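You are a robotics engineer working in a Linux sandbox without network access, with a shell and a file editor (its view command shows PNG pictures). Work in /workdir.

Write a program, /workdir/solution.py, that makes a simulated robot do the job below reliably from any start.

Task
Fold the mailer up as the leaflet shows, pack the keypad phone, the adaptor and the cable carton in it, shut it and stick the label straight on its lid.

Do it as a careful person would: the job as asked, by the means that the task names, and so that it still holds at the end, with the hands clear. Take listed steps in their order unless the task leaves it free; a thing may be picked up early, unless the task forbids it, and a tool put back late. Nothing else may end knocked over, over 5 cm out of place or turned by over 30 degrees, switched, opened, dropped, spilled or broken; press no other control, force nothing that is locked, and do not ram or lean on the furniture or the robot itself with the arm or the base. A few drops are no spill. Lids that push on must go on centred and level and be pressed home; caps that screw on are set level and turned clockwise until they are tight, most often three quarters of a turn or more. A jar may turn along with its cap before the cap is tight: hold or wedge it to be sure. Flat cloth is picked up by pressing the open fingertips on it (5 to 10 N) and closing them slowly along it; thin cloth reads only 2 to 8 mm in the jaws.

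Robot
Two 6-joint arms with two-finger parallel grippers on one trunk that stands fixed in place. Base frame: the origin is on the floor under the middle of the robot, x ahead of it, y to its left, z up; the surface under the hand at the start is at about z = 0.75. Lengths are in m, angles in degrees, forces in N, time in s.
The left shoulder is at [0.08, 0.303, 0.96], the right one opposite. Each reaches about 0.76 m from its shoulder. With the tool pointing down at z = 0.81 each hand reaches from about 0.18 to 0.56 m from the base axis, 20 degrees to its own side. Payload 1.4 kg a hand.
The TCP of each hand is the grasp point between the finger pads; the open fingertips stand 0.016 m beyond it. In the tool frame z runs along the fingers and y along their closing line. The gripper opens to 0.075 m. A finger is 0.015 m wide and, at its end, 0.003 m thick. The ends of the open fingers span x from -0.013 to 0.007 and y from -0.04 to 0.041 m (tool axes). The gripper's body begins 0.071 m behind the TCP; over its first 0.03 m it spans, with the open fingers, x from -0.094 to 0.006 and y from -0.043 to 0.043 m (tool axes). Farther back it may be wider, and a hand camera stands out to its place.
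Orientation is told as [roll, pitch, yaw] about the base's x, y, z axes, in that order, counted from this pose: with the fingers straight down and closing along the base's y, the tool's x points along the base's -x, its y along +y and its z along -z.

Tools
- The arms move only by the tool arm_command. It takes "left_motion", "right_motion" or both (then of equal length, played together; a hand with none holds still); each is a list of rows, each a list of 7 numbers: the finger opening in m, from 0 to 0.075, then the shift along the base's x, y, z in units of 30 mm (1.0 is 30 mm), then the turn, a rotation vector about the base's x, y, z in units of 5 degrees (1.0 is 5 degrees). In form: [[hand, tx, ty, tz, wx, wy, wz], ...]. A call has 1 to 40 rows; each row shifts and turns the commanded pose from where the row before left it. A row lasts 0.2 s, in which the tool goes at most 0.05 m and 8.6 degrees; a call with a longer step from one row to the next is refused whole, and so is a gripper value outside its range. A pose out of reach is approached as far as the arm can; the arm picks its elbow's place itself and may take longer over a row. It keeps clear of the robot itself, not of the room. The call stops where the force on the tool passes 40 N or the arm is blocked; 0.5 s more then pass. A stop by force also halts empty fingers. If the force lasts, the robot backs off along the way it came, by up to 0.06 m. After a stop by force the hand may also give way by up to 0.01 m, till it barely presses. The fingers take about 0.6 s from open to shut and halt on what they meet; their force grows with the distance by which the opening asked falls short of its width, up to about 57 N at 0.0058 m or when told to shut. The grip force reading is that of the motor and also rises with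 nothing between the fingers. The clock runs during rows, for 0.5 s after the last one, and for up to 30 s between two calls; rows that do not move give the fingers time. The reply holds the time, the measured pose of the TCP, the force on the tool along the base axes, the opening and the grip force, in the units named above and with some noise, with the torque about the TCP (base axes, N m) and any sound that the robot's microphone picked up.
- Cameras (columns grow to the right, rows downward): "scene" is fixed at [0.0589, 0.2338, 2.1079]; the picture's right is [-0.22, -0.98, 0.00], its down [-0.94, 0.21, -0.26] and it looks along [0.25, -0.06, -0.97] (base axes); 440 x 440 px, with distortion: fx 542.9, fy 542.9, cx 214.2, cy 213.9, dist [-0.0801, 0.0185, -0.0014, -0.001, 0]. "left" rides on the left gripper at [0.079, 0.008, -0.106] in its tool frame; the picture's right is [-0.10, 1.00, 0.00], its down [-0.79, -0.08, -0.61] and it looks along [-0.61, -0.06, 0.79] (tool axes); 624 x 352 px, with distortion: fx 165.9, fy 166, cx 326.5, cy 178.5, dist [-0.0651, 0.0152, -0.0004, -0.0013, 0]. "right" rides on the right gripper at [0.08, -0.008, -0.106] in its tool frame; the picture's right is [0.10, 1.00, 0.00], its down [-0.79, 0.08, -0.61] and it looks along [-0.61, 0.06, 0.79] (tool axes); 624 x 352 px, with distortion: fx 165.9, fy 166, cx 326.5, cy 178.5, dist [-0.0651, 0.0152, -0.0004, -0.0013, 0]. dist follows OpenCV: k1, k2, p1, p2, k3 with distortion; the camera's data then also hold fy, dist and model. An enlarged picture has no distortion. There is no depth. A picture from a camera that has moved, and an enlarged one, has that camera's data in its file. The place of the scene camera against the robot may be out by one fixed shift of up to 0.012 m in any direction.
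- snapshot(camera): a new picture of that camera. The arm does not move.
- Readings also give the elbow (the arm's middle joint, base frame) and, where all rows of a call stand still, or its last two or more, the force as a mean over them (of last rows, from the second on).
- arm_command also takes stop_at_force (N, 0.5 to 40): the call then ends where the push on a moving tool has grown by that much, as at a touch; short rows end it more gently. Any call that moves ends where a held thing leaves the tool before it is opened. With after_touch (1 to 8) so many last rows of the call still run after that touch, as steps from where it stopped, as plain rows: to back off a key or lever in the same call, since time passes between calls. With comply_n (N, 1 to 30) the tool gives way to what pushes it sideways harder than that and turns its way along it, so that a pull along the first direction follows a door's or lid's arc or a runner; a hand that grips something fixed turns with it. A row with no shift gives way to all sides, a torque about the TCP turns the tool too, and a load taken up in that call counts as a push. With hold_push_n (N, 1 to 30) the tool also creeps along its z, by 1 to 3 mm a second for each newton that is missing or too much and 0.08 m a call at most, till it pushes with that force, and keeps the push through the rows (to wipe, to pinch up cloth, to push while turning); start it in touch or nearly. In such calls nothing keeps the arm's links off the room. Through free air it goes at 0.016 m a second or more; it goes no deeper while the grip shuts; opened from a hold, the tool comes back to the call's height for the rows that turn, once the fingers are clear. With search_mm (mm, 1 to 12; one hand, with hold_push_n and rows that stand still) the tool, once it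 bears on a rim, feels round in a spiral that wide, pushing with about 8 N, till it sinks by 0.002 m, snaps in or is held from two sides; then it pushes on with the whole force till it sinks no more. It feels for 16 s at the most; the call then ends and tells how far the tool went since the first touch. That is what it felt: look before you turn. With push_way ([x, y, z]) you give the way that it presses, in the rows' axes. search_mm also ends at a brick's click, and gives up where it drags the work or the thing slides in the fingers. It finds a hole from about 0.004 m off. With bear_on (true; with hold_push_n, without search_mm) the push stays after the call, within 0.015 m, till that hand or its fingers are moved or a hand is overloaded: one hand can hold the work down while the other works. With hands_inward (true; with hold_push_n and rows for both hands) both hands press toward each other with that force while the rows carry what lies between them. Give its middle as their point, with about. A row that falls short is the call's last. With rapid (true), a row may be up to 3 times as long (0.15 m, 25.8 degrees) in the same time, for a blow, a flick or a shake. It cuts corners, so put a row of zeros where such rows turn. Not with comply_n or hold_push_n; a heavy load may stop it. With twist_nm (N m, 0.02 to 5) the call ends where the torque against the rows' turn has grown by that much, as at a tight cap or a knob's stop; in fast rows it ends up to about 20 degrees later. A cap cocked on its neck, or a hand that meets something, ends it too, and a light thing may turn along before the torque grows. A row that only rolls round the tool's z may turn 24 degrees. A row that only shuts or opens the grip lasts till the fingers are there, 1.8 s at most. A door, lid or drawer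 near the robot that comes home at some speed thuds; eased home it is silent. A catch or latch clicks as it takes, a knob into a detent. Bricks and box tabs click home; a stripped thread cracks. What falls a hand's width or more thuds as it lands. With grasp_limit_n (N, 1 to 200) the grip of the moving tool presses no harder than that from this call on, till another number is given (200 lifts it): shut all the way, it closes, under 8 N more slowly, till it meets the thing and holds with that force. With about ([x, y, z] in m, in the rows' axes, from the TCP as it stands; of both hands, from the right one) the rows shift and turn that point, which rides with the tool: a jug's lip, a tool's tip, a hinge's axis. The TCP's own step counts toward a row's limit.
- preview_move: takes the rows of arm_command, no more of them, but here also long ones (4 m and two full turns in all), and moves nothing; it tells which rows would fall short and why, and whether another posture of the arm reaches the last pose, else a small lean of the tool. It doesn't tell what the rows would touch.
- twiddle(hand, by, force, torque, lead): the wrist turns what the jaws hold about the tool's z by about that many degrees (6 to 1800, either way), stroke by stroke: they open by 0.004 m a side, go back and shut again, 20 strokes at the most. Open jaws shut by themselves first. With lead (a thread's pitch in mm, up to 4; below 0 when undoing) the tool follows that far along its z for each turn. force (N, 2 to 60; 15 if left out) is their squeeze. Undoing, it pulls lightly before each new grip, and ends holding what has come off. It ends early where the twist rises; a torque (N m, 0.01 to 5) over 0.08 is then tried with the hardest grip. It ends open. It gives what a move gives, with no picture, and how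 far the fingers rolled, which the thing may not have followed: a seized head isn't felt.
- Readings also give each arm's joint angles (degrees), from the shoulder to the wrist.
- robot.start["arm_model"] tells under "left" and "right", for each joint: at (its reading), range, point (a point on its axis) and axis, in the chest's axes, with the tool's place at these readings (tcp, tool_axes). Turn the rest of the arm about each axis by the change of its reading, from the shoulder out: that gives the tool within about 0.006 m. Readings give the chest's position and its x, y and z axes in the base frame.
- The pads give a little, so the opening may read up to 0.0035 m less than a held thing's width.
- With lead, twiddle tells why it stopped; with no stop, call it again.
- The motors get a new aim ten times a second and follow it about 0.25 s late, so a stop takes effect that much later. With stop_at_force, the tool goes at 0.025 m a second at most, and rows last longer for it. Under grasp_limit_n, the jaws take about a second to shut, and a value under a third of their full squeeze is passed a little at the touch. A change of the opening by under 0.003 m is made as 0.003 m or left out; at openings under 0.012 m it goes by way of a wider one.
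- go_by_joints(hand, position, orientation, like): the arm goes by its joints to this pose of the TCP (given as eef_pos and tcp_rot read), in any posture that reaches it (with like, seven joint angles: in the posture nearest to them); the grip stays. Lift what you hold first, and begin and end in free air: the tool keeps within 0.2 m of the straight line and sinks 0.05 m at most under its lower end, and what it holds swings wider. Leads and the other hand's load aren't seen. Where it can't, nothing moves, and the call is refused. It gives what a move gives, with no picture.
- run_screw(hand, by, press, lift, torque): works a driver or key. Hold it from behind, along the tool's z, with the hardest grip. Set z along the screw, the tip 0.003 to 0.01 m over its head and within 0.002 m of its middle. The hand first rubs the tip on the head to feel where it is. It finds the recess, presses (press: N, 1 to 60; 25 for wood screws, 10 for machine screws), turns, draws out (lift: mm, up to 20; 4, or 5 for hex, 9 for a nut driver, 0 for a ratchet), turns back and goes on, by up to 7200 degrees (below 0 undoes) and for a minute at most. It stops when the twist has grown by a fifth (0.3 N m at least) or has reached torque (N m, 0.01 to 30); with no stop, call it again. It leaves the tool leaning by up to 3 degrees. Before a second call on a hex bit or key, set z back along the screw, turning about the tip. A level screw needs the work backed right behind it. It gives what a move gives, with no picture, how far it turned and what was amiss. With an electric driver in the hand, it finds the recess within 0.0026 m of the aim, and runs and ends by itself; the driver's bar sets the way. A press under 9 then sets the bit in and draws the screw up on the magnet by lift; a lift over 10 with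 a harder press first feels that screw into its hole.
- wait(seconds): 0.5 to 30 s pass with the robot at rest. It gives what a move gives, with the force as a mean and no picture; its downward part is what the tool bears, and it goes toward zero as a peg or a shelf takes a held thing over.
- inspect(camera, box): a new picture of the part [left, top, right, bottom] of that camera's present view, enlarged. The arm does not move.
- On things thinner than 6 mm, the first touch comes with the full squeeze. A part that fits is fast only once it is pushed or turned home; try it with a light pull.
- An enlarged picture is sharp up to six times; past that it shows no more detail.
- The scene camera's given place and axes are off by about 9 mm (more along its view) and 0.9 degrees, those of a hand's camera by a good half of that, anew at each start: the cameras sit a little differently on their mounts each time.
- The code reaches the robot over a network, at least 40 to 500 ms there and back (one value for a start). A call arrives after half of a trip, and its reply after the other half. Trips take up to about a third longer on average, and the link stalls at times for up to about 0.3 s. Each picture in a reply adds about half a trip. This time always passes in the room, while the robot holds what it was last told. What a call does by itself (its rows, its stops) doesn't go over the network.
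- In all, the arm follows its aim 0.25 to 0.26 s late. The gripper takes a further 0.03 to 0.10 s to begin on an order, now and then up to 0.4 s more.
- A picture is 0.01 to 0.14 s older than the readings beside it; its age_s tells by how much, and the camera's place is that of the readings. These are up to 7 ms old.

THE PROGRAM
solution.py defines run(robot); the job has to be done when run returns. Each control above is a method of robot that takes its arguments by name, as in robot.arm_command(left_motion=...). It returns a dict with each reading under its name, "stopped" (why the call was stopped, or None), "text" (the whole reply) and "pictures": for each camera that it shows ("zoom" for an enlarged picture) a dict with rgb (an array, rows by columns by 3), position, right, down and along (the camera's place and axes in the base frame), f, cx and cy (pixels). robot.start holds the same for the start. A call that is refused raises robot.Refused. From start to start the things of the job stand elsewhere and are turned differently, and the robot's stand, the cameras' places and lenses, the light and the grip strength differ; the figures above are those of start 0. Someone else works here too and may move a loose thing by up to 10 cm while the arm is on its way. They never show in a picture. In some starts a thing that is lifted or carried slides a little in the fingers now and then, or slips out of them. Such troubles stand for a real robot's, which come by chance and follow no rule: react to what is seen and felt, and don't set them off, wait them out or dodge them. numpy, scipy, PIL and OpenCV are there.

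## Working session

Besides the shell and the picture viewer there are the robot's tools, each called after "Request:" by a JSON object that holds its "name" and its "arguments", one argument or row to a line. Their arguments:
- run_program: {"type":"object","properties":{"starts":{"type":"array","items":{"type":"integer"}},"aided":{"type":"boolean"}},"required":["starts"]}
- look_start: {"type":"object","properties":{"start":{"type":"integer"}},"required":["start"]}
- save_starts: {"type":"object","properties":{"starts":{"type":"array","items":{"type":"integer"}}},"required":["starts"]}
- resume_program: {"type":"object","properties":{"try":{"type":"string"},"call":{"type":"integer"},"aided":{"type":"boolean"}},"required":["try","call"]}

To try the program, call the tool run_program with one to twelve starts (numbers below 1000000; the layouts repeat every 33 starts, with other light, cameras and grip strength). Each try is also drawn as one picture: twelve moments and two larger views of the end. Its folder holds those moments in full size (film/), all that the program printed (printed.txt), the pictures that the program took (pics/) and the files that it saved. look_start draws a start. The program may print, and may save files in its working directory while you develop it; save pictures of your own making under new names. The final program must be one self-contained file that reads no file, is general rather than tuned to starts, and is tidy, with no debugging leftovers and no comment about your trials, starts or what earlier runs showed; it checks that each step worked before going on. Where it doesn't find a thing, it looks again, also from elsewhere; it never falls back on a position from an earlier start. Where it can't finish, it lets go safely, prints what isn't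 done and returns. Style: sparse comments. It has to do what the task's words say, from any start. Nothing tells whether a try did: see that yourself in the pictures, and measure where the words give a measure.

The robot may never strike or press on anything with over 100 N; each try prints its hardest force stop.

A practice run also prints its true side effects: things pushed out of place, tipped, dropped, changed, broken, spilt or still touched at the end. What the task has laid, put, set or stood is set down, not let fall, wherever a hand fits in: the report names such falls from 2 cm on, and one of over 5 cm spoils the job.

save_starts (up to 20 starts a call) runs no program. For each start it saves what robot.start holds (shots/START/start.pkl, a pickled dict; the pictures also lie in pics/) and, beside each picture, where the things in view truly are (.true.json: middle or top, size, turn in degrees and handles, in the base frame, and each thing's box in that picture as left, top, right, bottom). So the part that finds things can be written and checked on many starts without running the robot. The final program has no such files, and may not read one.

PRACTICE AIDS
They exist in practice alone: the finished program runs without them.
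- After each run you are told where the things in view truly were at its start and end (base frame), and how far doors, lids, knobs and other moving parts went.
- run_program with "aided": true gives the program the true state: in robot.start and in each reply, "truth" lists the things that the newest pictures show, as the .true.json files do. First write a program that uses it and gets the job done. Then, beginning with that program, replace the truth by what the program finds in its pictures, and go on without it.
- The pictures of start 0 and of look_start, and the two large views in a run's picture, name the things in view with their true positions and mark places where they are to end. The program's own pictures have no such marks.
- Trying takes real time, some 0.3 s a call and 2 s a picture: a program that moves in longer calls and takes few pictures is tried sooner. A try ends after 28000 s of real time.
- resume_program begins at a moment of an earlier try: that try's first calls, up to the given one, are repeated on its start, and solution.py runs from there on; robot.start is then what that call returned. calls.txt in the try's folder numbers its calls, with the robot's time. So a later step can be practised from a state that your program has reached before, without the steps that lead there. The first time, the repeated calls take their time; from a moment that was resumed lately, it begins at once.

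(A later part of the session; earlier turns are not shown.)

```bash
cd /workdir && cat src/b_see.py src/c_eyes.py src/d_job.py
```

```text
class View:
    """A picture and the camera that took it."""

    def __init__(self, picture):
        self.rgb = np.asarray(picture["rgb"])
        self.o = vec(*picture["position"])
        axes = np.column_stack([picture[k] for k in ("right", "down", "along")])
        self.R = Rotation.from_matrix(axes).as_matrix()
        self.f = vec(picture["f"], picture.get("fy", picture["f"]))
        self.c = vec(picture["cx"], picture["cy"])
        self.dist = np.zeros(5) if picture.get("dist") is None else vec(*picture["dist"])
        self.size = vec(*self.rgb.shape[1::-1])
        self.log = np.log(cv2.GaussianBlur(self.rgb.astype(np.float32), (0, 0), 0.8) + 6)
        self.hue = cv2.GaussianBlur(self.log[..., [1, 0]] - self.log[..., [0, 2]], (0, 0), 1.0)

    def moved(self, x, pivot):
        view, turn = copy.copy(self), expm(x[3:])
        view.o, view.R = pivot + turn @ (self.o - pivot) + x[:3], turn @ self.R
        return view

    def project(self, P):
        Q = (P - self.o) @ self.R
        n = np.clip(Q[..., :2] / np.maximum(Q[..., 2:], 1e-3), -4, 4)
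        x, y = n[..., 0], n[..., 1]
        k1, k2, p1, p2, _ = self.dist
        r = x * x + y * y
        s = 1 + k1 * r + k2 * r * r
        return np.stack([x * s + 2 * p1 * x * y + p2 * (r + 2 * x * x),
                         y * s + p1 * (r + 2 * y * y) + 2 * p2 * x * y], -1) * self.f + self.c

    def rays(self, px):
        n = ((np.asarray(px, float) - self.c) / self.f).reshape(-1, 1, 2)
        n = cv2.undistortPoints(n, np.eye(3), self.dist)[:, 0]
        return np.c_[n, np.ones(len(n))] @ self.R.T

    def lift(self, px, z):
        d = self.rays(px)
        return self.o + d * (z - self.o[2]) / d[:, 2:]

    def shows(self, px, margin=0):
        return ((px > margin) & (px < self.size - 1 - margin)).all(-1)

    def sample(self, image, px):
        px = px.astype(np.float32)
        return cv2.remap(image, px[..., 0], px[..., 1], cv2.INTER_LINEAR, borderMode=cv2.BORDER_REPLICATE)


def mirrored(half):
    return half + [(u, -v) for u, v in half[::-1]]


def blank_panels():
    """Each panel's parent, the way it reaches out from its crease, and its outline in mm."""
    panels = {
        "floor": (None, (0, 0), mirrored([(-54, 95.7), (54, 95.7)])),
        "front": ("floor", (-1, 0), mirrored([(-106, 2), (-109, 8), (-116.2, 10.5), (-116.2, 92.2), (-54, 92.2)])),
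        "back": ("floor", (1, 0), mirrored([(54, 92.2), (117, 92.2)])),
        "lid": ("back", (1, 0), mirrored([(117, 84.5), (221.5, 84.5)])),
        "tuck": ("lid", (1, 0), mirrored([(221.5, 80), (260, 80), (272, 74), (278, 57)])),
    }
    ear = [(56.5, 92.2), (56.5, 139), (60, 142), (99.5, 142), (113.5, 118), (115, 92.2)]
    sides = {
        "front ear": ("front", [(-u, v) for u, v in ear[::-1]]),
        "back ear": ("back", ear),
        "outer": ("floor", [(-55.5, 95.7), (-55.5, 158.8), (55.5, 158.8), (55.5, 95.7)]),
        "top": ("outer", [(-52, 158.8), (-52, 165.6), (52, 165.6), (52, 158.8)]),
        "inner": ("top", [(-52, 165.6), (-48.5, 227.6), (48.5, 227.6), (52, 165.6)]),
        "wing": ("lid", [(120, 84.5), (126, 103), (137, 117), (151, 130), (164, 138.5), (196, 138.5), (215, 84.5)]),
    }
    for hand, s in SIDE.items():
        for name, (parent, outline) in sides.items():
            parent = f"{hand} {parent}" if parent in sides else parent
            panels[f"{hand} {name}"] = (parent, (0, s), [(u, s * v) for u, v in outline[::s]])
    return panels


class Mailer:
    """Where the mailer lies and how far each crease is folded."""

    PANELS = blank_panels()
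    CARD = 0.003

    def __init__(self, frame, folds=None):
        self.frame = frame
        self.folds = dict.fromkeys(self.PANELS, 0.0) | (folds or {})

    def varied(self, x, names=()):
        f = self.frame
        folds = {n: self.folds[n] + np.degrees(a) for n, a in zip(names, x[3:])}
        return Mailer(Frame(f.o[0] + x[0], f.o[1] + x[1], f.yaw + np.degrees(x[2])), self.folds | folds)

    @classmethod
    def outline(cls, name):
        flat = np.array(cls.PANELS[name][2]) / 1000
        return np.c_[flat, np.full(len(flat), cls.CARD / 2)]

    def placements(self):
        """For each panel, the turn and shift that take it from the flat blank to its place."""
        placed = {None: (self.frame.R, self.frame.o)}
        for name, (parent, way, _) in self.PANELS.items():
            R, t = placed[parent]
            if self.folds[name]:
                way = vec(*way, 0)
                crease = way * (self.outline(name) @ way).min() + (0, 0, self.CARD / 2)
                turn = expm(cross(way, (0, 0, 1)) * np.radians(self.folds[name]))
                R, t = R @ turn, t + R @ (crease - turn @ crease)
            placed[name] = R, t
        del placed[None]
        return placed

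    def polygons(self):
        return {name: self.outline(name) @ R.T + t for name, (R, t) in self.placements().items()}

    def silhouette(self, view):
        mask = np.zeros(view.rgb.shape[:2], np.uint8)
        for corners in self.polygons().values():
            ring = np.concatenate([np.linspace(a, b, 4, False) for a, b in zip(corners, np.roll(corners, -1, 0))])
            cv2.fillPoly(mask, [np.round(view.project(ring) * 8).astype(np.int32)], 1, shift=3)
        return mask


def rim_samples(spacing=0.005):
    """Points along the edges of all panels, each with its edge's direction and its panel's number."""
    rows = []
    for k, name in enumerate(Mailer.PANELS):
        corners = Mailer.outline(name)
        for a, b in zip(corners, np.roll(corners, -1, 0)):
            n = int(np.linalg.norm(b - a) / spacing)
            rows += [np.r_[a + (b - a) * (i + 0.5) / n, unit(b - a), k] for i in range(n) if n > 1]
    rows = np.array(rows)
    return rows[:, :3], rows[:, 3:6], rows[:, 6].astype(int)


RIM, RIM_WAY, RIM_PANEL = rim_samples()


def rim(mailer, eye):
    """The edge samples on the faces turned to the eye, their directions and the ways out of the card."""
    R, t = (np.array(a)[RIM_PANEL] for a in zip(*mailer.placements().values()))
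    P, way, normal = np.einsum("nij,nj->ni", R, RIM) + t, np.einsum("nij,nj->ni", R, RIM_WAY), R[:, :, 2]
    facing = np.sign(((eye - P) * normal).sum(1))[:, None]
    return P + facing * normal * Mailer.CARD / 2, way, np.cross(normal, way)


def find_edges(view, mailer, reach):
    """Where, within reach pixels of the model's outline, the picture turns from card to bench."""
    P, way, out = rim(mailer, view.o)
    px = view.project(P)
    along = view.project(P + 1e-3 * way) - px
    normal = along[:, ::-1] * (-1, 1) / (np.linalg.norm(along, axis=1)[:, None] + 1e-9)
    normal *= np.sign((normal * (view.project(P + 1e-3 * out) - px)).sum(1))[:, None]
    ray = P - view.o
    use = view.shows(px, 8) & (ray @ view.R[:, 2] > 0.4 * np.linalg.norm(ray, axis=1))
    beyond = px[:, None] + normal[:, None] * vec(2.5, 4, 6)[:, None]
    use &= ~view.sample(mailer.silhouette(view), beyond).any(1)
    s = np.arange(-reach - 4, reach + 4.1, 0.5)
    line = px[:, None] + normal[:, None] * s[:, None]
    hue, light = view.sample(view.hue, line), view.sample(view.log, line)[..., 1]

    def drop(a, k):
        return a[:, 8 - k:len(s) - 8 - k] - a[:, 8 + k:len(s) - 8 + k]

    score = drop(hue[..., 0], 6) + 0.3 * drop(light, 4) if reach > 5 else drop(light, 2)
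    score *= (hue[:, :-16, 1] > 0.25) & (hue[:, 16:, 1] > 0.35) & (drop(hue[..., 0], 8) > 0.05)
    j, i = np.clip(score.argmax(1), 1, score.shape[1] - 2), np.arange(len(P))
    a, b, c = score[i, j - 1], score[i, j], score[i, j + 1]
    offset = s[8 + j] + 0.5 * np.clip(0.5 * (a - c) / np.minimum(a - 2 * b + c, -1e-6), -1, 1)
    found = use & (b > 0.1)
    return found, (px + normal * offset[:, None])[found], normal[found], use.sum()


def fit_outline(vary, spread, reaches):
    """Fits the unknowns of vary(x) -> (views, mailer) to the outline seen in the pictures.

    Gives them, their covariance and the share of the outline that was found where it should be.
    """
    x = np.zeros(len(spread))
    for reach in reaches:
        views, mailer = vary(x)
        edges = [find_edges(view, mailer, reach) for view in views]

        def misses(x):
            views, mailer = vary(x)
            return np.concatenate([((view.project(rim(mailer, view.o)[0][found]) - px) * normal).sum(1)
                                   for view, (found, px, normal, _) in zip(views, edges)])

        miss, scale = misses(x), max(0.5, reach / 5)
        J = np.column_stack([(misses(x + d) - miss) / 1e-5 for d in 1e-5 * np.eye(len(x))])
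        step = np.zeros(len(x))
        for _ in range(12):
            weight = 1 / (scale ** 2 + (miss + J @ step) ** 2)
            information = (J.T * weight) @ J / 4 + np.diag(spread ** -2.0)
            step = -np.linalg.solve(information, (J.T * weight) @ miss / 4 + x / spread ** 2)
        x = x + step
    share = (abs(miss + J @ step) < 1).sum() / max(1, sum(e[3] for e in edges))
    return x, np.linalg.inv(information), share


def search_blank(view, near=None, cell=0.004):
    """Matches the flat blank, at every place and heading or near a frame, against the card's colour."""
    n = int(0.31 / cell)
    middle, span = (vec(0.45, 0), 0.28) if near is None else (near.o, 0.05)
    steps = cell * np.arange(-n - int(span / cell), n + int(span / cell) + 1)
    x, y = np.meshgrid(middle[0] + steps, middle[1] + steps, indexing="ij")
    P = np.dstack([x, y, np.full_like(x, BENCH)])
    px, ray = view.project(P), P - view.o
    hue = view.sample(view.hue, px)
    warm = view.shows(px) & (ray @ view.R[:, 2] > 0.4 * np.linalg.norm(ray, axis=2))
    warm &= (hue[..., 1] > 0.3) & (hue[..., 0] < -0.05)
    if warm.sum() < 100:
        return 0.0, Mailer(near or Frame(*middle, 0))
    pale = hue[..., 0] - 0.4 * hue[..., 1]
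    split = np.percentile(pale[warm], [25, 92]).mean()
    card = np.where(warm, np.clip((pale - split) / 0.08, -1, 1), 0).astype(np.float32)
    best = (-np.inf,)
    for yaw in range(-180, 180, 4) if near is None else near.yaw + np.arange(-8, 9, 2):
        shape = np.zeros((2 * n + 1, 2 * n + 1), np.uint8)
        for corners in Mailer(Frame(0, 0, yaw)).polygons().values():
            cv2.fillPoly(shape, [np.round((corners[:, 1::-1] / cell + n) * 8).astype(np.int32)], 1, shift=3)
        pattern = 2.0 * shape - cv2.dilate(shape, np.ones((11, 11), np.uint8))
        score = cv2.matchTemplate(card, pattern.astype(np.float32), cv2.TM_CCORR) / abs(pattern).sum()
        i, j = np.unravel_index(score.argmax(), score.shape)
        best = max(best, (score[i, j], x[i + n, 0], y[0, j + n], yaw))
    return best[0], Mailer(Frame(*best[1:]))


def about(view_pivot, pivot, axes):
    """The shifts and turns about one pivot that unit moves along and about these axes make at another."""
    return np.block([[axes, np.cross(axes.T, view_pivot - pivot).T], [np.zeros((3, 3)), axes]])


class Eyes:
    """The three cameras, with what has been learnt of their errors and those of the arms."""

    SCENE_SPREAD = vec(0.008, 0.008, 0.012, 0.015, 0.015, 0.015)
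    FINGER_TIPS = np.array([(0.006, -0.039, TIP), (0.006, 0.039, TIP)])

    def __init__(self, rig):
        self.rig = rig
        self.scene_error = np.zeros(6)
        self.scene = View(rig.robot.start["pictures"]["scene"])

    def take(self, camera, box=None):
        """A picture as the robot gives it, with the state of the arm that carries the camera."""
        if box is None:
            view = View(self.rig.robot.snapshot(camera=camera)["pictures"][camera])
        else:
            view = View(self.rig.robot.inspect(camera=camera, box=[int(b) for b in box])["pictures"]["zoom"])
        arm = self.rig.arm.get(camera)
        return camera, view, arm and arm.reading, arm and arm.error_terms(arm.q)

    def placed(self, shot):
        camera, view, tool, terms = shot
        if camera == "scene":
            return view.moved(self.scene_error, view.o)
        errors = self.rig.arm[camera].errors
        mount = np.r_[tool.R @ errors[-6:-3], tool.R @ errors[-3:]]
        return view.moved(mount, view.o).moved(terms @ errors[:-6], tool.p)

    def look(self, camera, box=None):
        return self.placed(self.take(camera, box))

    def scene_box(self, centre, radius):
        view = self.scene.moved(self.scene_error, self.scene.o)
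        half = min(radius * view.f[0] / ((centre - view.o) @ view.R[:, 2]), view.size.min() / 2 - 1)
        middle = np.clip(view.project(centre), half, view.size - 1 - half)
        return [*(middle - half), *(middle + half)]

    def overview(self, centre, radius):
        return self.look("scene", self.scene_box(centre, radius))

    def finger_tips(self, shots):
        """The pixels of the two open fingertips: the peaks of what stays dark in all these pictures."""
        _, view, tool, _ = shots[0]
        light, found = np.max([shot[1].rgb[..., 0] for shot in shots], 0).astype(float), []
        expected = view.project(tool.p + self.FINGER_TIPS @ tool.R.T)
        mm = np.linalg.norm(expected[0] - expected[1]) / 78
        for x, y in expected:
            left, top = int(x - 14 * mm), int(y - 14 * mm)
            patch = cv2.GaussianBlur(light[top:int(y + 22 * mm), left:int(x + 14 * mm)], (0, 0), 0.8)
            dark = patch < 0.55 * np.median(patch[:int(6 * mm)])
            count, labels, stats, _ = cv2.connectedComponentsWithStats(dark.astype(np.uint8))
            if count < 2:
                return None
            ys, xs = np.nonzero(labels == 1 + stats[1:, cv2.CC_STAT_AREA].argmax())
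            found.append((left + xs[ys < ys.min() + mm].mean(), top + ys.min() - 0.5))
        shift = np.array(found) - expected
        return np.array(found) if (abs(shift[0] - shift[1]) < (7 * mm, 2.5 * mm)).all() else None

    def calibrate(self, shots, tips, mailer):
        """Fits the errors of arms and cameras, and the blank's place, to pictures of the flat blank."""
        n = len(Arm.MEAN)
        part = {"left": slice(0, n), "right": slice(n, 2 * n), "scene": slice(2 * n, 2 * n + 6)}
        spread = np.r_[Arm.SPREAD, Arm.SPREAD, self.SCENE_SPREAD, 0.1, 0.1, 0.5]
        mean = np.r_[Arm.MEAN, Arm.MEAN, np.zeros(9)]
        sightings = [self.first_sight(shot, mailer) for shot in shots]
        for _ in range(3):
            now = np.r_[self.rig.arm["left"].errors, self.rig.arm["right"].errors, self.scene_error, 0, 0, 0]
            blocks = []
            for shot, (seen, pivot, covariance) in ((a, b) for a, b in zip(shots, sightings) if b):
                camera, view, tool, terms = shot
                placed, frame, A = self.placed(shot), mailer.frame, np.zeros((6, len(now)))
                turn = frame.R @ seen.R @ placed.R.T
                y = np.r_[frame.out(seen.o) - pivot - turn @ (placed.o - pivot), logm(turn)]
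                A[:, -3:] = -about(pivot, frame.o, np.eye(3))[:, [0, 1, 5]]
                if camera == "scene":
                    A[:, part[camera]] = about(pivot, placed.o, np.eye(3))
                else:
                    A[:, part[camera]] = np.c_[terms, about(pivot, placed.o, tool.R)]
                root = np.linalg.inv(np.linalg.cholesky(covariance + np.diag([0.0008] * 3 + [0.003] * 3) ** 2))
                blocks.append((root @ A, root @ y))
            for shot, px in tips:
                camera, view, tool, _ = shot
                errors, A = self.rig.arm[camera].errors[-6:], np.zeros((4, len(now)))

                def shown(e):
                    mounted = view.moved(np.r_[tool.R @ e[:3], tool.R @ e[3:]], view.o)
                    return mounted.project(tool.p + self.FINGER_TIPS @ tool.R.T).ravel() / (0.003 * view.f[0])

                A[:, part[camera].stop - 6:part[camera].stop] = np.transpose(
                    [(shown(errors + d) - shown(errors)) / 1e-5 for d in 1e-5 * np.eye(6)])
                blocks.append((A, px.ravel() / (0.003 * view.f[0]) - shown(errors)))
            weights = np.ones(len(blocks))
            for _ in range(4):
                step = np.linalg.lstsq(np.vstack([np.diag(1 / spread)] + [w * A for w, (A, _) in zip(weights, blocks)]),
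                                       np.concatenate([(mean - now) / spread] + [w * y for w, (_, y) in zip(weights, blocks)]),
                                       rcond=None)[0]
                misfit = np.array([np.mean((A @ step - y) ** 2) for A, y in blocks])
                weights = 1 / np.sqrt(1 + misfit / 4)
            for hand in HANDS:
                self.rig.arm[hand].errors = (now + step)[part[hand]]
            self.scene_error = (now + step)[part["scene"]]
            mailer = mailer.varied(step[-3:])
        return mailer, misfit

    def first_sight(self, shot, mailer):
        """The camera's pose in the blank's frame, as this picture alone gives it."""
        camera, _, tool, _ = shot
        view = self.placed(shot)
        pivot = mailer.frame.o if camera == "scene" else tool.p
        score, near = search_blank(view, mailer.frame)
        x, covariance, share = fit_outline(lambda x: ([view.moved(x, pivot)], near),
                                           vec(0.02, 0.02, 0.02, 0.1, 0.1, 0.1), (16, 12, 8, 5, 3, 3))
        if share < 0.3:
            return None
        seen = view.moved(x, pivot)
        seen.o, seen.R = near.frame.into(seen.o), near.frame.R.T @ seen.R
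        return seen, pivot, covariance


def lean(hand, pitch=0.0, roll=0.0, yaw=0.0, swing=0.0):
    """A tool turned by yaw towards the other hand, its top leant out to its own side and to the robot,
    and the whole then swung round from that side towards the robot."""
    return rz(SIDE[hand] * swing) @ ry(-pitch) @ rx(-SIDE[hand] * roll) @ rz(-SIDE[hand] * yaw)


class Job:
    def __init__(self, robot):
        self.rig = Rig(robot)
        self.arm = self.rig.arm
        self.eyes = Eyes(self.rig)
        self.mailer = Mailer(Frame(0.4, 0, 0))

    @property
    def frame(self):
        return self.mailer.frame

    def pose(self, *arguments, **named):
        return self.mailer.frame.pose(*arguments, **named)

    def park(self, *hands):
        spots = {h: Pose(vec(0.26, SIDE[h] * 0.47, 0.96), rz(SIDE[h] * 20) @ DOWN, OPEN) for h in hands}
        self.rig.move(0.04, 7.5, **spots)

    def find_blank(self):
        view = self.eyes.overview(vec(0.45, 0, BENCH), 0.45)
        score, mailer = search_blank(view)
        x, _, share = fit_outline(lambda x: ([view], mailer.varied(x)), vec(0.02, 0.02, 0.1), (6, 4, 3))
        self.mailer = mailer.varied(x)
        return score, share

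    def track(self, *names):
        """Measures the mailer's place and these folds anew."""
        view, mailer = self.eyes.overview(self.frame.out((0.02, 0, 0.03)), 0.27), self.mailer
        x, covariance, share = fit_outline(lambda x: ([view], mailer.varied(x, names)),
                                           vec(0.02, 0.02, 0.1, *[0.2] * len(names)), (16, 12, 8, 5, 3, 3))
        self.mailer = mailer.varied(x, names)
        return share

    def calibrate(self, frame, places):
        shots, tips = [self.eyes.take("scene", self.eyes.scene_box(self.frame.out((0.07, 0, 0)), 0.29))], []
        for hand in HANDS:
            close = []
            for u, v, z, *turn in places:
                self.rig.move(0.04, 7.5, **{hand: frame.pose((u, SIDE[hand] * v, z), lean(hand, *turn), OPEN)})
                shots.append(self.eyes.take(hand))
                if turn[0] > 20:
                    close.append(self.eyes.take(hand, (256, 110, 396, 210)))
            px = self.eyes.finger_tips(close) if close else None
            if px is not None:
                tips.append((close[0], px))
            self.rig.nudge(hand, (0, 0, 0.06), 0.04)
            self.park(hand)
        self.mailer, misfit = self.eyes.calibrate(shots, tips, self.mailer)
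        return misfit

    def touch(self, p, turn, force=(0, 0, 0)):
        """The pose of the shut fingers whose lowest corner is at the height of p."""
        R = turn @ DOWN
        return self.pose(vec(*p) + (0, 0, 0.0055 * abs(R[2, 0]) + 0.003 * abs(R[2, 1])), turn, 0, push=force)

    def drag(self, frames, spots):
        """Presses two fingertips on these spots of the flat blank and slides it through the frames."""
        start, paths, ends = self.frame, {}, {}
        for hand, spot in spots.items():
            turn = rz(-start.yaw) @ lean(hand, 5, 25, 45)
            first = self.touch((*spot, Mailer.CARD), turn)
            way = [f.out((*spot, 0)) - start.out((*spot, 0)) for f in [start] + frames]
            path = [first, first.pushing((0, 0, -5))]
            for a, b in zip(way, way[1:]):
                push = 3.2 * unit(b - a + 1e-9) - (0, 0, 5)
                path += [first.shifted(a).pushing(push), first.shifted(b).pushing(push)]
            last = first.shifted(way[-1])
            paths[hand] = path + [last.pushing((0, 0, -5)), last, last.shifted((0, 0, 0.02))]
            ends[hand] = last.shifted((0, 0, 0.1))
        self.rig.move(0.04, 7.5, **{h: p[0].shifted((0, 0, 0.08)) for h, p in paths.items()})
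        self.rig.move(0.012, **paths)
        self.rig.move(0.04, **ends)
        self.park(*HANDS)


ROUGH = ((-0.02, 0.06, 0.12, 10, 10, 30), (0.0, 0.12, 0.12, 0, 25, 90))
FINE = ((0.0, 0.22, 0.09, 0, 10, 90), (0.08, 0.15, 0.09, 25, 30, 70), (-0.02, 0.12, 0.09, 0, 40, 90),
        (-0.11, 0.02, 0.07, 5, 10, 80), (-0.04, -0.03, 0.09, 30, 20, 40), (-0.07, 0.15, 0.06, -5, -10, 0),
        (0.0, 0.08, 0.08, 30, 0, -20), (-0.02, 0.02, 0.04, 15, 0, 0))
```

```bash
cd /workdir && cat src/e_fold.py src/f_shut.py src/h_label.py
```

```text
UP = vec(0, 0, 1)
FRONT_CREASE, BACK_CREASE = vec(-0.054, 0, 0.0015), vec(0.054, 0, 0.0015)


class Folder(Job):
    def finger(self, p, turn, w=0.0, side=(1, 0, 0), push=(0, 0, 0)):
        """The pose that puts the end of the pad on that side at p."""
        y = np.sign((turn @ DOWN)[:, 1] @ vec(*side)) * w / 2
        return self.pose(p, turn, w, (0, y, TIP), push)

    def hold(self, hand, u, v, turn, force=20, over=0.07):
        on, arm = self.touch((u, v, Mailer.CARD), turn), self.arm[hand]
        self.rig.move(0.04, 7.5, **{hand: on.shifted(over * UP)})
        self.rig.move(0.015, **{hand: [on.shifted(0.006 * UP), on, on.pushing(-0.6 * force * UP)]})
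        self.rig.move(0.015, **{hand: on.shifted(-arm.lag * UP).pushing(-force * UP)})

    def let_go(self, hand, way=0.09 * UP):
        aim = self.arm[hand].aim
        free = Pose(aim.p, aim.R, aim.w)
        self.rig.relax(hand)
        self.rig.move(0.025, **{hand: [free, free.shifted(0.1 * way), free.shifted(way)]})

    def squeeze(self, hand):
        return self.rig.reply[hand + "_grasp_force"]

    def pry_front(self, u=-0.043):
        """With one finger on the floor and one at the edge, cracks the front crease."""
        def span(angle=0, w=OPEN, far=0, near=0, z=0):
            gap = min(OPEN, w + 0.003)
            pose = self.finger((u, 0.075, Mailer.CARD + z), lean("left", 2.5 - angle, 0, 90), gap, push=-far * UP)
            return pose.pushing(-near * UP, (0, -gap / 2, TIP)).opened(w)

        move, notch = self.rig.move, 0.0032
        move(0.04, 7.5, left=span(z=0.04))
        self.rig.follow("left", [span(z=0.008)], 0.015, 0)
        move(0.01, left=[span(far=3, near=2), span(far=15, near=4)])
        for w in OPEN - notch * np.arange(1, 4):
            move(1, rest=1, left=span(0, w, 15, 4))
            if self.squeeze("left") > 7.5 and w < 0.07:
                break
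        lifts = np.interp(range(0, 36, 4), (0, 8, 16, 32), (0, 3, 4, 2))
        move(1, 5, left=[span(4 * k, w - notch * (1 + k // 5), 19, -lift) for k, lift in enumerate(lifts)])
        held = self.squeeze("left") > 5
        move(1, left=span(32, w - 2 * notch, 2))
        self.rig.relax("left")
        move(1, rest=1, left=span(32, OPEN, z=0.002))
        move(0.02, left=[span(30, z=0.02), span(15, z=0.07)])
        return held

    def on_front(self, hand, angle, w=0.0, reach=0.036, floor=0, v=0.055, roll=18):
        """Fingers astride the front wall, which stands at this angle on a floor raised about the back crease."""
        flat = self.pose(FRONT_CREASE + (-reach, SIDE[hand] * v, 0), lean(hand, 90, roll, 90), w)
        return self.frame.swung(self.frame.swung(flat, FRONT_CREASE, ry(angle)), BACK_CREASE, ry(floor))

    def under_front(self, u, z):
        return self.finger((u, -0.055, z), lean("right", 34, 18, 90), 0.028, (-1, 0, 0))

    def crack_back(self):
        move, follow = self.rig.move, self.rig.follow
        move(0.04, 7.5, right=self.under_front(-0.128, 0.05))
        self.hold("left", 0.088, 0.07, lean("left", -3, 42, 90))
        follow("right", [self.under_front(-0.128, 0.012)], most=0)
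        move(0.005, right=[self.under_front(-0.126, 0.0065), self.under_front(-0.105, 0.0065)])
        follow("right", [self.on_front("right", 45, 0.028, reach) for reach in (0.048, 0.036)], 0.006, 2)
        move(0.008, rest=3, right=self.on_front("right", 45))
        self.rig.relax("right")
        follow("right", [self.on_front("right", 45 - 0.55 * f, floor=f) for f in (12, 25, 40, 55, 70)], within=0.004)
        self.rig.relax("right")
        move(0.012, right=[self.on_front("right", 45 - 0.55 * f, floor=f) for f in (55, 40, 25)])
        self.let_go("left", vec(0, 0.06, 0.09))
        move(0.01, right=[self.on_front("right", 45, floor=12)] + [self.on_front("right", a) for a in (45, 65, 85, 108)])
        move(0.01, right=[self.on_front("right", a) for a in (85, 68, 52)])

    def on_lid(self, angle, w=0.03, v=0.072, behind=0.0015, reach=0.122):
        """Fingers astride the left wing, or shut, with the end of the lower one behind the lid."""
        along, back = vec(cos(angle), 0, sin(angle)), vec(sin(angle), 0, -cos(angle))
        roll = np.interp(angle, (25, 50, 100, 150), (60, 72, 72, 45))
        axis = lean("left", 0, roll, 0, np.interp(angle, (40, 80), (10 + 150 * max(0, self.frame.o[1]), 6)))[:, 2]
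        y = unit(cross(axis, ry(max(0, angle - 90)) @ along if w else ry(min(0, angle - 75)) @ back))
        turn = np.column_stack([cross(y, axis), y, axis])
        p = BACK_CREASE + (0, v, 0) + reach * along + behind * back
        return self.finger(p, turn, w, back) if w else self.pose(p, turn, 0, (0.006, 0, TIP))

    def raise_back(self):
        move, follow = self.rig.move, self.rig.follow
        outside = self.on_lid(21, 0.05, 0.148, 0.012)
        move(0.04, 7.5, left=outside.shifted(0.07 * UP))
        move(0.012, left=[outside, self.on_lid(21, 0.05, 0.115, 0.024), self.on_lid(28, 0.045, 0.09, 0.025)])
        move(0.008, rest=1, right=self.on_front("right", 52, 0.03))
        away = self.on_front("right", 52, 0.03, 0.09)
        move(0.03, right=[away, away.shifted(0.06 * UP)])
        self.hold("right", -0.03, -0.06, lean("right", 24, 33, 90), 14, 0.11)
        move(0.012, left=self.on_lid(32, 0.045, 0.075, 0.015))
        follow("left", [self.on_lid(a, 0.045) for a in (46, 62, 78, 95, 112)], 0.015, within=0.008)
        self.rig.relax("left")
        move(0.02, left=[self.on_lid(a, 0.045) for a in (95, 78, 62, 48)] + [self.on_lid(46, 0.045, 0.15, 0.008)])
        move(0.04, 7.5, left=self.on_lid(44, 0, 0.155, 0.008))
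        self.let_go("right", 0.11 * UP)
        self.hold("right", 0, -0.175, lean("right", 5, 20, 0), 19, 0.11)
        move(0.015, left=[self.on_lid(44, 0, 0.1, 0.022), self.on_lid(60, 0, 0.072, 0.012)])
        sweep = ((78, 0.072, 0.122, 0), (96, 0.06, 0.122, 0), (114, 0.045, 0.122, 1), (130, 0.03, 0.115, 2), (142, 0.03, 0.098, 4),
                 (150, 0.03, 0.088, 7), (153, 0.03, 0.084, 13))
        follow("left", [self.on_lid(a, 0, v, reach=r).pushing(-f * UP) for a, v, r, f in sweep], 0.015, 4, 0.03)
        self.rig.relax("left")
        move(0.02, left=[self.on_lid(a, 0, v, reach=r) for a, v, r in ((148, 0.03, 0.085), (135, 0.04, 0.09), (120, 0.05, 0.1), (100, 0.06, 0.11), (80, 0.07, 0.12))])
        self.let_go("left", self.frame.R @ vec(0, 0.09, 0.02))
        self.let_go("right", 0.12 * UP)
        self.mailer.folds |= {"front": 50, "back": 82}

    def grip(self, hand, angle, w=0.0, reach=0.034):
        return self.on_front(hand, angle, w, reach, v=0.04, roll=32)

    def take_front(self, hand):
        """Pinches the front wall and stands it up, pressing the mailer on the bench."""
        angle, move = self.mailer.folds["front"], self.rig.move
        above = self.grip(hand, angle, 0.034, 0.085)
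        move(0.04, 7.5, **{hand: above.shifted(0.05 * UP)})
        self.rig.follow(hand, [above], 0.02, 0)
        move(0.01, **{hand: self.grip(hand, angle, 0.034)})
        move(0.008, rest=3, **{hand: self.grip(hand, angle)})
        self.stand_front(hand, 84)

    def stand_front(self, hand, angle, force=12):
        self.rig.move(0.01, **{hand: self.grip(hand, angle).pushing(-force * UP)})
        self.mailer.folds["front"] = angle

    def on_panel(self, name, folds, flat, turn):
        """The shut fingers at a point given on the flat blank, carried along with this panel by these folds."""
        R, t = Mailer(self.frame, self.mailer.folds | folds).placements()[name]
        return self.pose(self.frame.into(R @ vec(*flat) + t), turn, 0)

    def fold_ear(self, hand, wall, loose=False):
        name, s = f"{hand} {wall} ear", 1 if wall == "back" else -1

        def at(fold, out=0.041, behind=0.004):
            turn = lean(hand, np.interp(fold, (45, 110), (46, 33)), 22, 90) if wall == "back" else lean(hand, 12, 25, -55)
            give = np.interp(fold, (95, 170), (0, 20 * loose))
            return self.on_panel(name, {name: fold, wall: self.mailer.folds[wall] - give}, (s * 0.088, SIDE[hand] * (0.0922 + out), -behind), turn)

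        first = at(-5, 0.07, 0.018)
        self.rig.move(0.04, 7.5, **{hand: first.shifted(self.frame.R @ vec(-0.02, SIDE[hand] * 0.03, 0.09))})
        self.rig.move(0.015, **{hand: [first, at(-5, 0.043, 0.017)]})
        self.rig.follow(hand, [at(a) for a in (25, 50, 75, 100, 125, 150, 172)], within=0.005)
        self.rig.relax(hand)
        self.rig.move(0.015, **{hand: [at(a) for a in (145, 120, 95, 70)] + [at(65, 0.07, 0.01)]})
        self.rig.move(0.04, **{hand: self.arm[hand].aim.shifted(self.frame.R @ vec(-0.01, SIDE[hand] * 0.02, 0.08))})
        self.mailer.folds[name] = 86

    def stand_back(self, hand="left"):
        move, rest = self.rig.move, self.mailer.folds["back"] - 6
        outside = self.on_lid(rest, 0, 0.16, 0.01)
        move(0.04, 7.5, left=outside.shifted(0.04 * UP))
        move(0.02, left=[outside, self.on_lid(rest, 0, 0.09, 0.02)] + [self.on_lid(a, 0, 0.072) for a in (rest + 12, 85, 96)])
        move(0.02, left=[self.on_lid(78, 0, 0.072, 0.01), self.on_lid(76, 0, 0.165, 0.01)])
        self.mailer.folds["back"] = 82

    def on_side(self, hand, outer, over=0, w=0.0, roll=0, reach=0.04, behind=0.004):
        """The leading fingertip on the inner wall, which is rolled so far over the outer wall."""
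        folds = {f"{hand} outer": outer, f"{hand} top": over / 2, f"{hand} inner": over / 2}
        R, t = Mailer(self.frame, folds).placements()[f"{hand} inner"]
        p = self.frame.into(R @ vec(0, SIDE[hand] * (0.1656 + reach), -behind) + t)
        return self.finger(p, lean(hand, 32, roll), w, (0, -SIDE[hand], 0))

    def raise_side(self, hand):
        move, holder, s = self.rig.move, OTHER[hand], SIDE[hand]
        aim = self.arm[holder].aim
        level = Pose(aim.p, aim.R, aim.w)
        tipped = self.frame.swung(level, (0, -s * 0.11, 0), rx(s * 10))
        outside = self.on_side(hand, 14, roll=45, reach=0.085)
        move(0.04, 7.5, **{hand: outside.shifted(0.07 * UP)})
        move(0.01, **{holder: [level, tipped]})
        move(0.015, **{hand: [outside, self.on_side(hand, 16, roll=48, reach=0.048), self.on_side(hand, 26, roll=55, reach=0.044)]})
        move(0.01, **{holder: [level, level.pushing(-12 * UP)]})
        self.rig.follow(hand, [self.on_side(hand, a, roll=r) for a, r in ((42, 55), (58, 50), (74, 40), (90, 25))], within=0.005)

    def on_wall(self, hand, w=0.0, z=0.015, v=0.0923, push=(0, 0, 0)):
        return self.pose((0.004, SIDE[hand] * v, z), lean(hand, 32), w, push=vec(*push) * (1, SIDE[hand], 1))

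    def roll_side(self, hand):
        move = self.rig.move
        path = [self.on_side(hand, 92, a, w, roll) for a, w, roll in
                ((22, 0, 15), (45, 0.02, 8), (68, 0.045, 4), (90, 0.058, 0), (112, 0.058, 0), (135, 0.058, 0))]
        self.rig.follow(hand, path, most=8, within=0.005)
        move(0.008, **{hand: [self.on_wall(hand, 0.058, 0.03, 0.088, (0, 2, -1)), self.on_wall(hand, 0.056, 0.018, push=(0, 2, -1))]})
        self.rig.relax(hand)
        move(1, rest=3, **{hand: self.on_wall(hand, z=0.018, push=-3 * UP)})
        move(1, rest=4, options={"grasp_limit_n": 8}, **{hand: self.on_wall(hand, z=0.018, push=-6 * UP)})
        move(0.005, rest=4, **{hand: self.on_wall(hand, z=0.014, push=-17 * UP)})
        move(0.005, rest=2, options={"grasp_limit_n": 200}, **{hand: self.on_wall(hand, z=0.012, push=-12 * UP)})
        self.mailer.folds |= {f"{hand} outer": 90, f"{hand} top": 81, f"{hand} inner": 99, f"{hand} front ear": 90, f"{hand} back ear": 90}

    def carry(self, hand, frame):
        """Moves the mailer, held by this hand, to another place."""
        aim, old = self.arm[hand].aim, self.frame
        here = Pose(aim.p, aim.R, aim.w)
        there = Pose(frame.out(old.into(aim.p)), frame.R @ old.R.T @ aim.R, aim.w)
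        self.rig.move(0.015, **{hand: [here, here.shifted(0.008 * UP), there.shifted(0.008 * UP)]})
        self.rig.follow(hand, [there.shifted(0.006 * UP)], most=1)
        self.rig.relax(hand)
        self.rig.move(0.015, **{hand: [there, there.pushing(-12 * UP)]})
        self.mailer.frame = frame

    def on_ears(self, hand, u=0.006, z=0.012, w=0.0, push=(0, 0, 0)):
        return self.pose((u, SIDE[hand] * 0.0922, z), lean(hand, 32), w, push=push)

    def clamp_ears(self, hand):
        """Takes both ears of one side in one light pinch, slides it down till the walls stand, and grips."""
        move = self.rig.move
        move(0.04, 7.5, **{hand: self.on_ears(hand, -0.02, 0.1, 0.036)})
        self.rig.follow(hand, [self.on_ears(hand, 0.0, 0.072, 0.036)], 0.02, 0)
        move(0.012, **{hand: self.on_ears(hand, 0.014, 0.022, 0.036)})
        move(1, rest=6, options={"grasp_limit_n": 6}, **{hand: self.on_ears(hand, 0.014, 0.022)})
        for k in np.arange(1, 9):
            move(0.003, **{hand: self.on_ears(hand, 0.014 - 0.001 * k, 0.022 - 0.0013 * k, push=(-1, 0, -2))})
            if SPY.parts["mailer back wall"]["now"] > 85:
                break
        move(0.003, rest=3, options={"grasp_limit_n": 200}, **{hand: self.arm[hand].aim})
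        self.ears_at = 0.014 - 0.001 * k, 0.022 - 0.0013 * k
        move(0.003, **{hand: self.on_ears(hand, *self.ears_at, push=(0, 0, -12))})
        self.mailer.folds |= {"front": 86, "back": 86}

    def take_ears(self, hand):
        move = self.rig.move
        move(0.04, 7.5, **{hand: self.on_ears(hand, -0.02, 0.1, 0.036)})
        self.rig.follow(hand, [self.on_ears(hand, 0.0, 0.072, 0.036)], 0.02, 0)
        move(0.012, **{hand: self.on_ears(hand, w=0.036)})
        move(0.01, rest=3, **{hand: self.on_ears(hand)})
        move(0.01, **{hand: self.on_ears(hand, push=-12 * UP)})

    def release(self, hand, w=0.03):
        aim = self.arm[hand].aim
        self.rig.move(0.01, **{hand: Pose(aim.p, aim.R, aim.w)})
        self.rig.move(0.01, rest=1, **{hand: Pose(aim.p, aim.R, w)})
        self.let_go(hand, -0.09 * aim.R[:, 2] + 0.02 * UP)


class Shutter(Folder):
    def hold_front(self, hand):
        def at(z, w):
            return self.on_front(hand, 90, w, z, v=0.045, roll=48)

        self.rig.move(0.04, 7.5, **{hand: at(0.13, 0.026)})
        self.rig.follow(hand, [at(0.076, 0.026)], 0.02, 0)
        self.rig.move(0.012, **{hand: at(0.044, 0.026)})
        self.rig.move(0.012, rest=3, **{hand: at(0.044, 0)})
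        self.rig.move(0.012, **{hand: at(0.044, 0).pushing(-17 * UP)})

    def on_tuck(self, fold, twist=0, w=0.022, v=0.068):
        """Fingers astride the tuck from the right; they bear on it when twisted by some 25 degrees."""
        R, t = Mailer(self.frame, self.mailer.folds | {"tuck": fold}).placements()["tuck"]
        p = self.frame.into(R @ vec(0.2505, -v, Mailer.CARD / 2 + twist / 10000) + t)
        return self.pose(p, lean("right", 0, 70, fold - 90 + twist), w, (0, 0, 0.004))

    def fold_tuck(self):
        move = self.rig.move
        move(0.04, 7.5, right=self.on_tuck(0, 15, 0.05, 0.14).shifted(0.02 * UP))
        self.rig.follow("right", [self.on_tuck(0, 15, 0.05, 0.105)], 0.02, 0)
        move(0.015, right=[self.on_tuck(0, 15, 0.04), self.on_tuck(0, 25)])
        self.rig.follow("right", [self.on_tuck(a, 32) for a in (20, 42, 64, 85, 105, 122)], most=2, within=0.005)
        self.rig.relax("right")
        move(0.015, right=[self.on_tuck(a, 15) for a in (100, 80)] + [self.on_tuck(64, 0, 0.03)])
        move(0.03, right=self.on_tuck(64, 0, 0.03, 0.15).shifted(0.02 * UP))
        self.mailer.folds["tuck"] = 64

    def on_wing(self, hand, fold, out=0.038, behind=0.004, push=0.0, give=0.0):
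        turn = lean(hand, 0, np.interp(fold, (60, 170), (55, 63)), 15, np.interp(fold, (20, 70, 140, 170), (22, 10, 45, 55)))
        pose = self.on_panel(f"{hand} wing", {f"{hand} wing": fold}, (0.168, SIDE[hand] * (0.0845 + out), -behind), turn)
        return pose.shifted(-give * self.frame.R[:, 0]).pushing(self.frame.R @ vec(-cos(fold), -SIDE[hand] * sin(fold), 0) * push)

    def fold_wing(self, hand):
        move = self.rig.move
        move(0.04, 7.5, **{hand: self.on_wing(hand, 0, 0.085, 0.02).shifted(0.03 * UP)})
        move(0.02, **{hand: self.on_wing(hand, 0, 0.04, 0.03)})
        sweep = ((15, 3, 0.014), (38, 3, 0.019), (65, 2, 0.015), (95, 1.5, 0.006), (125, 1.5, 0), (152, 1.5, 0), (175, 2, 0), (186, 3, 0))
        self.rig.follow(hand, [self.on_wing(hand, a, push=f, give=g) for a, f, g in sweep], most=4, within=0.012, gate=0.012)
        self.rig.relax(hand)
        move(0.015, **{hand: [self.on_wing(hand, a) for a in (150, 125, 100, 75)] + [self.on_wing(hand, 70, behind=0.05)]})
        self.mailer.folds[f"{hand} wing"] = 92

    def on_corner(self, slope, tuck, w=0.043, reach=0.037, push=0.0):
        """The front fingertip on the tuck, the other towards the lid, which slopes up so much from its crease."""
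        R, t = self.mailer.placements()["back"]
        hinge = self.frame.into(R @ vec(0.117, 0.01, Mailer.CARD / 2) + t)
        down_lid, flap = ry(slope)[:, 0], ry(slope + 180 - tuck)
        p = hinge - 0.1045 * down_lid + flap @ vec(reach, 0, -0.0015)
        return self.finger(p, lean("left", max(12, 55 - slope), 0, 90), w, (-1, 0, 0), push * down_lid)

    def shut_lid(self):
        move, rest = self.rig.move, self.mailer.folds["tuck"]
        slope = 180 - self.mailer.folds["back"] - self.mailer.folds["lid"]
        first = self.on_corner(slope, rest)
        move(0.04, 7.5, left=first.shifted(0.045 * UP))
        self.rig.follow("left", [first.shifted(0.008 * UP)], 0.02, 0)
        way = ((86, 72, 1), (78, 88, 2), (68, 102, 3), (57, 112, 3), (46, 116, 3), (36, 116, 2), (27, 116, 2), (20, 114, 2))
        self.rig.follow("left", [self.on_corner(a, b, push=f) for a, b, f in way], most=3, within=0.004)

    def on_top(self, slope, pitch, w, push):
        """The rear fingertip on the lid."""
        R, t = self.mailer.placements()["back"]
        hinge = self.frame.into(R @ vec(0.117, 0.01, Mailer.CARD / 2) + t)
        p = hinge + ry(slope) @ vec(-0.068, 0, 0.0015)
        return self.finger(p, lean("left", pitch, 0, 90), w, (1, 0, 0), -push * ry(slope)[:, 2])

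    def press_lid(self):
        way = ((19, 22, 0.047, 5), (15, 8, 0.056, 5), (8, 2, 0.056, 6), (0, 2, 0.056, 8))
        self.rig.relax("left")
        for pose in way:
            self.rig.move(0.006, left=self.on_top(*pose))
        self.rig.move(0.01, rest=2, left=self.on_top(-1, 2, 0.056, 16))
        self.let_go("left")


LABEL = vec(0.064, 0.09)
FEEDER = 0.075
LID = 0.0665
PITCH = 58


class Labeller(Shutter):
    def on_label(self, frame, z, w=0.0, back=0.0, left=0.0, tip=0.0):
        """The right fingers on the near right corner of a label that lies at this height."""
        p = (0.014 - LABEL[0] / 2 - back, 0.007 - LABEL[1] / 2 + left, z)
        return frame.pose(p, rx(-tip) @ lean("right", PITCH, 38, -90), w)

    def peel_label(self, label, z=FEEDER):
        move, follow = self.rig.move, self.rig.follow
        move(0.04, 7.5, right=self.on_label(label, z + 0.06, 0.03, 0.04, -0.01))
        follow("right", [self.on_label(label, z + 0.008, 0.03, 0.03, -0.01)], 0.02, 0)
        follow("right", [self.on_label(label, z + 0.002, 0.028)], 0.01, 1)
        move(0.005, rest=3, right=self.on_label(label, z + 0.002))
        self.rig.relax("right")

    def on_patch(self, place, u, v, over=0.0, force=0.0):
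        """The left fingertip on the label."""
        return place.pose((u, v, LID + over), lean("left", 8, 22, 90), 0, (0.006, 0, TIP), -force * UP)

    def dab(self, place, spots):
        path = []
        for u, v in spots:
            above, on = self.on_patch(place, u, v, 0.007), self.on_patch(place, u, v, force=6)
            path += [above, on, on, above]
        self.rig.move(0.02, left=path)
```

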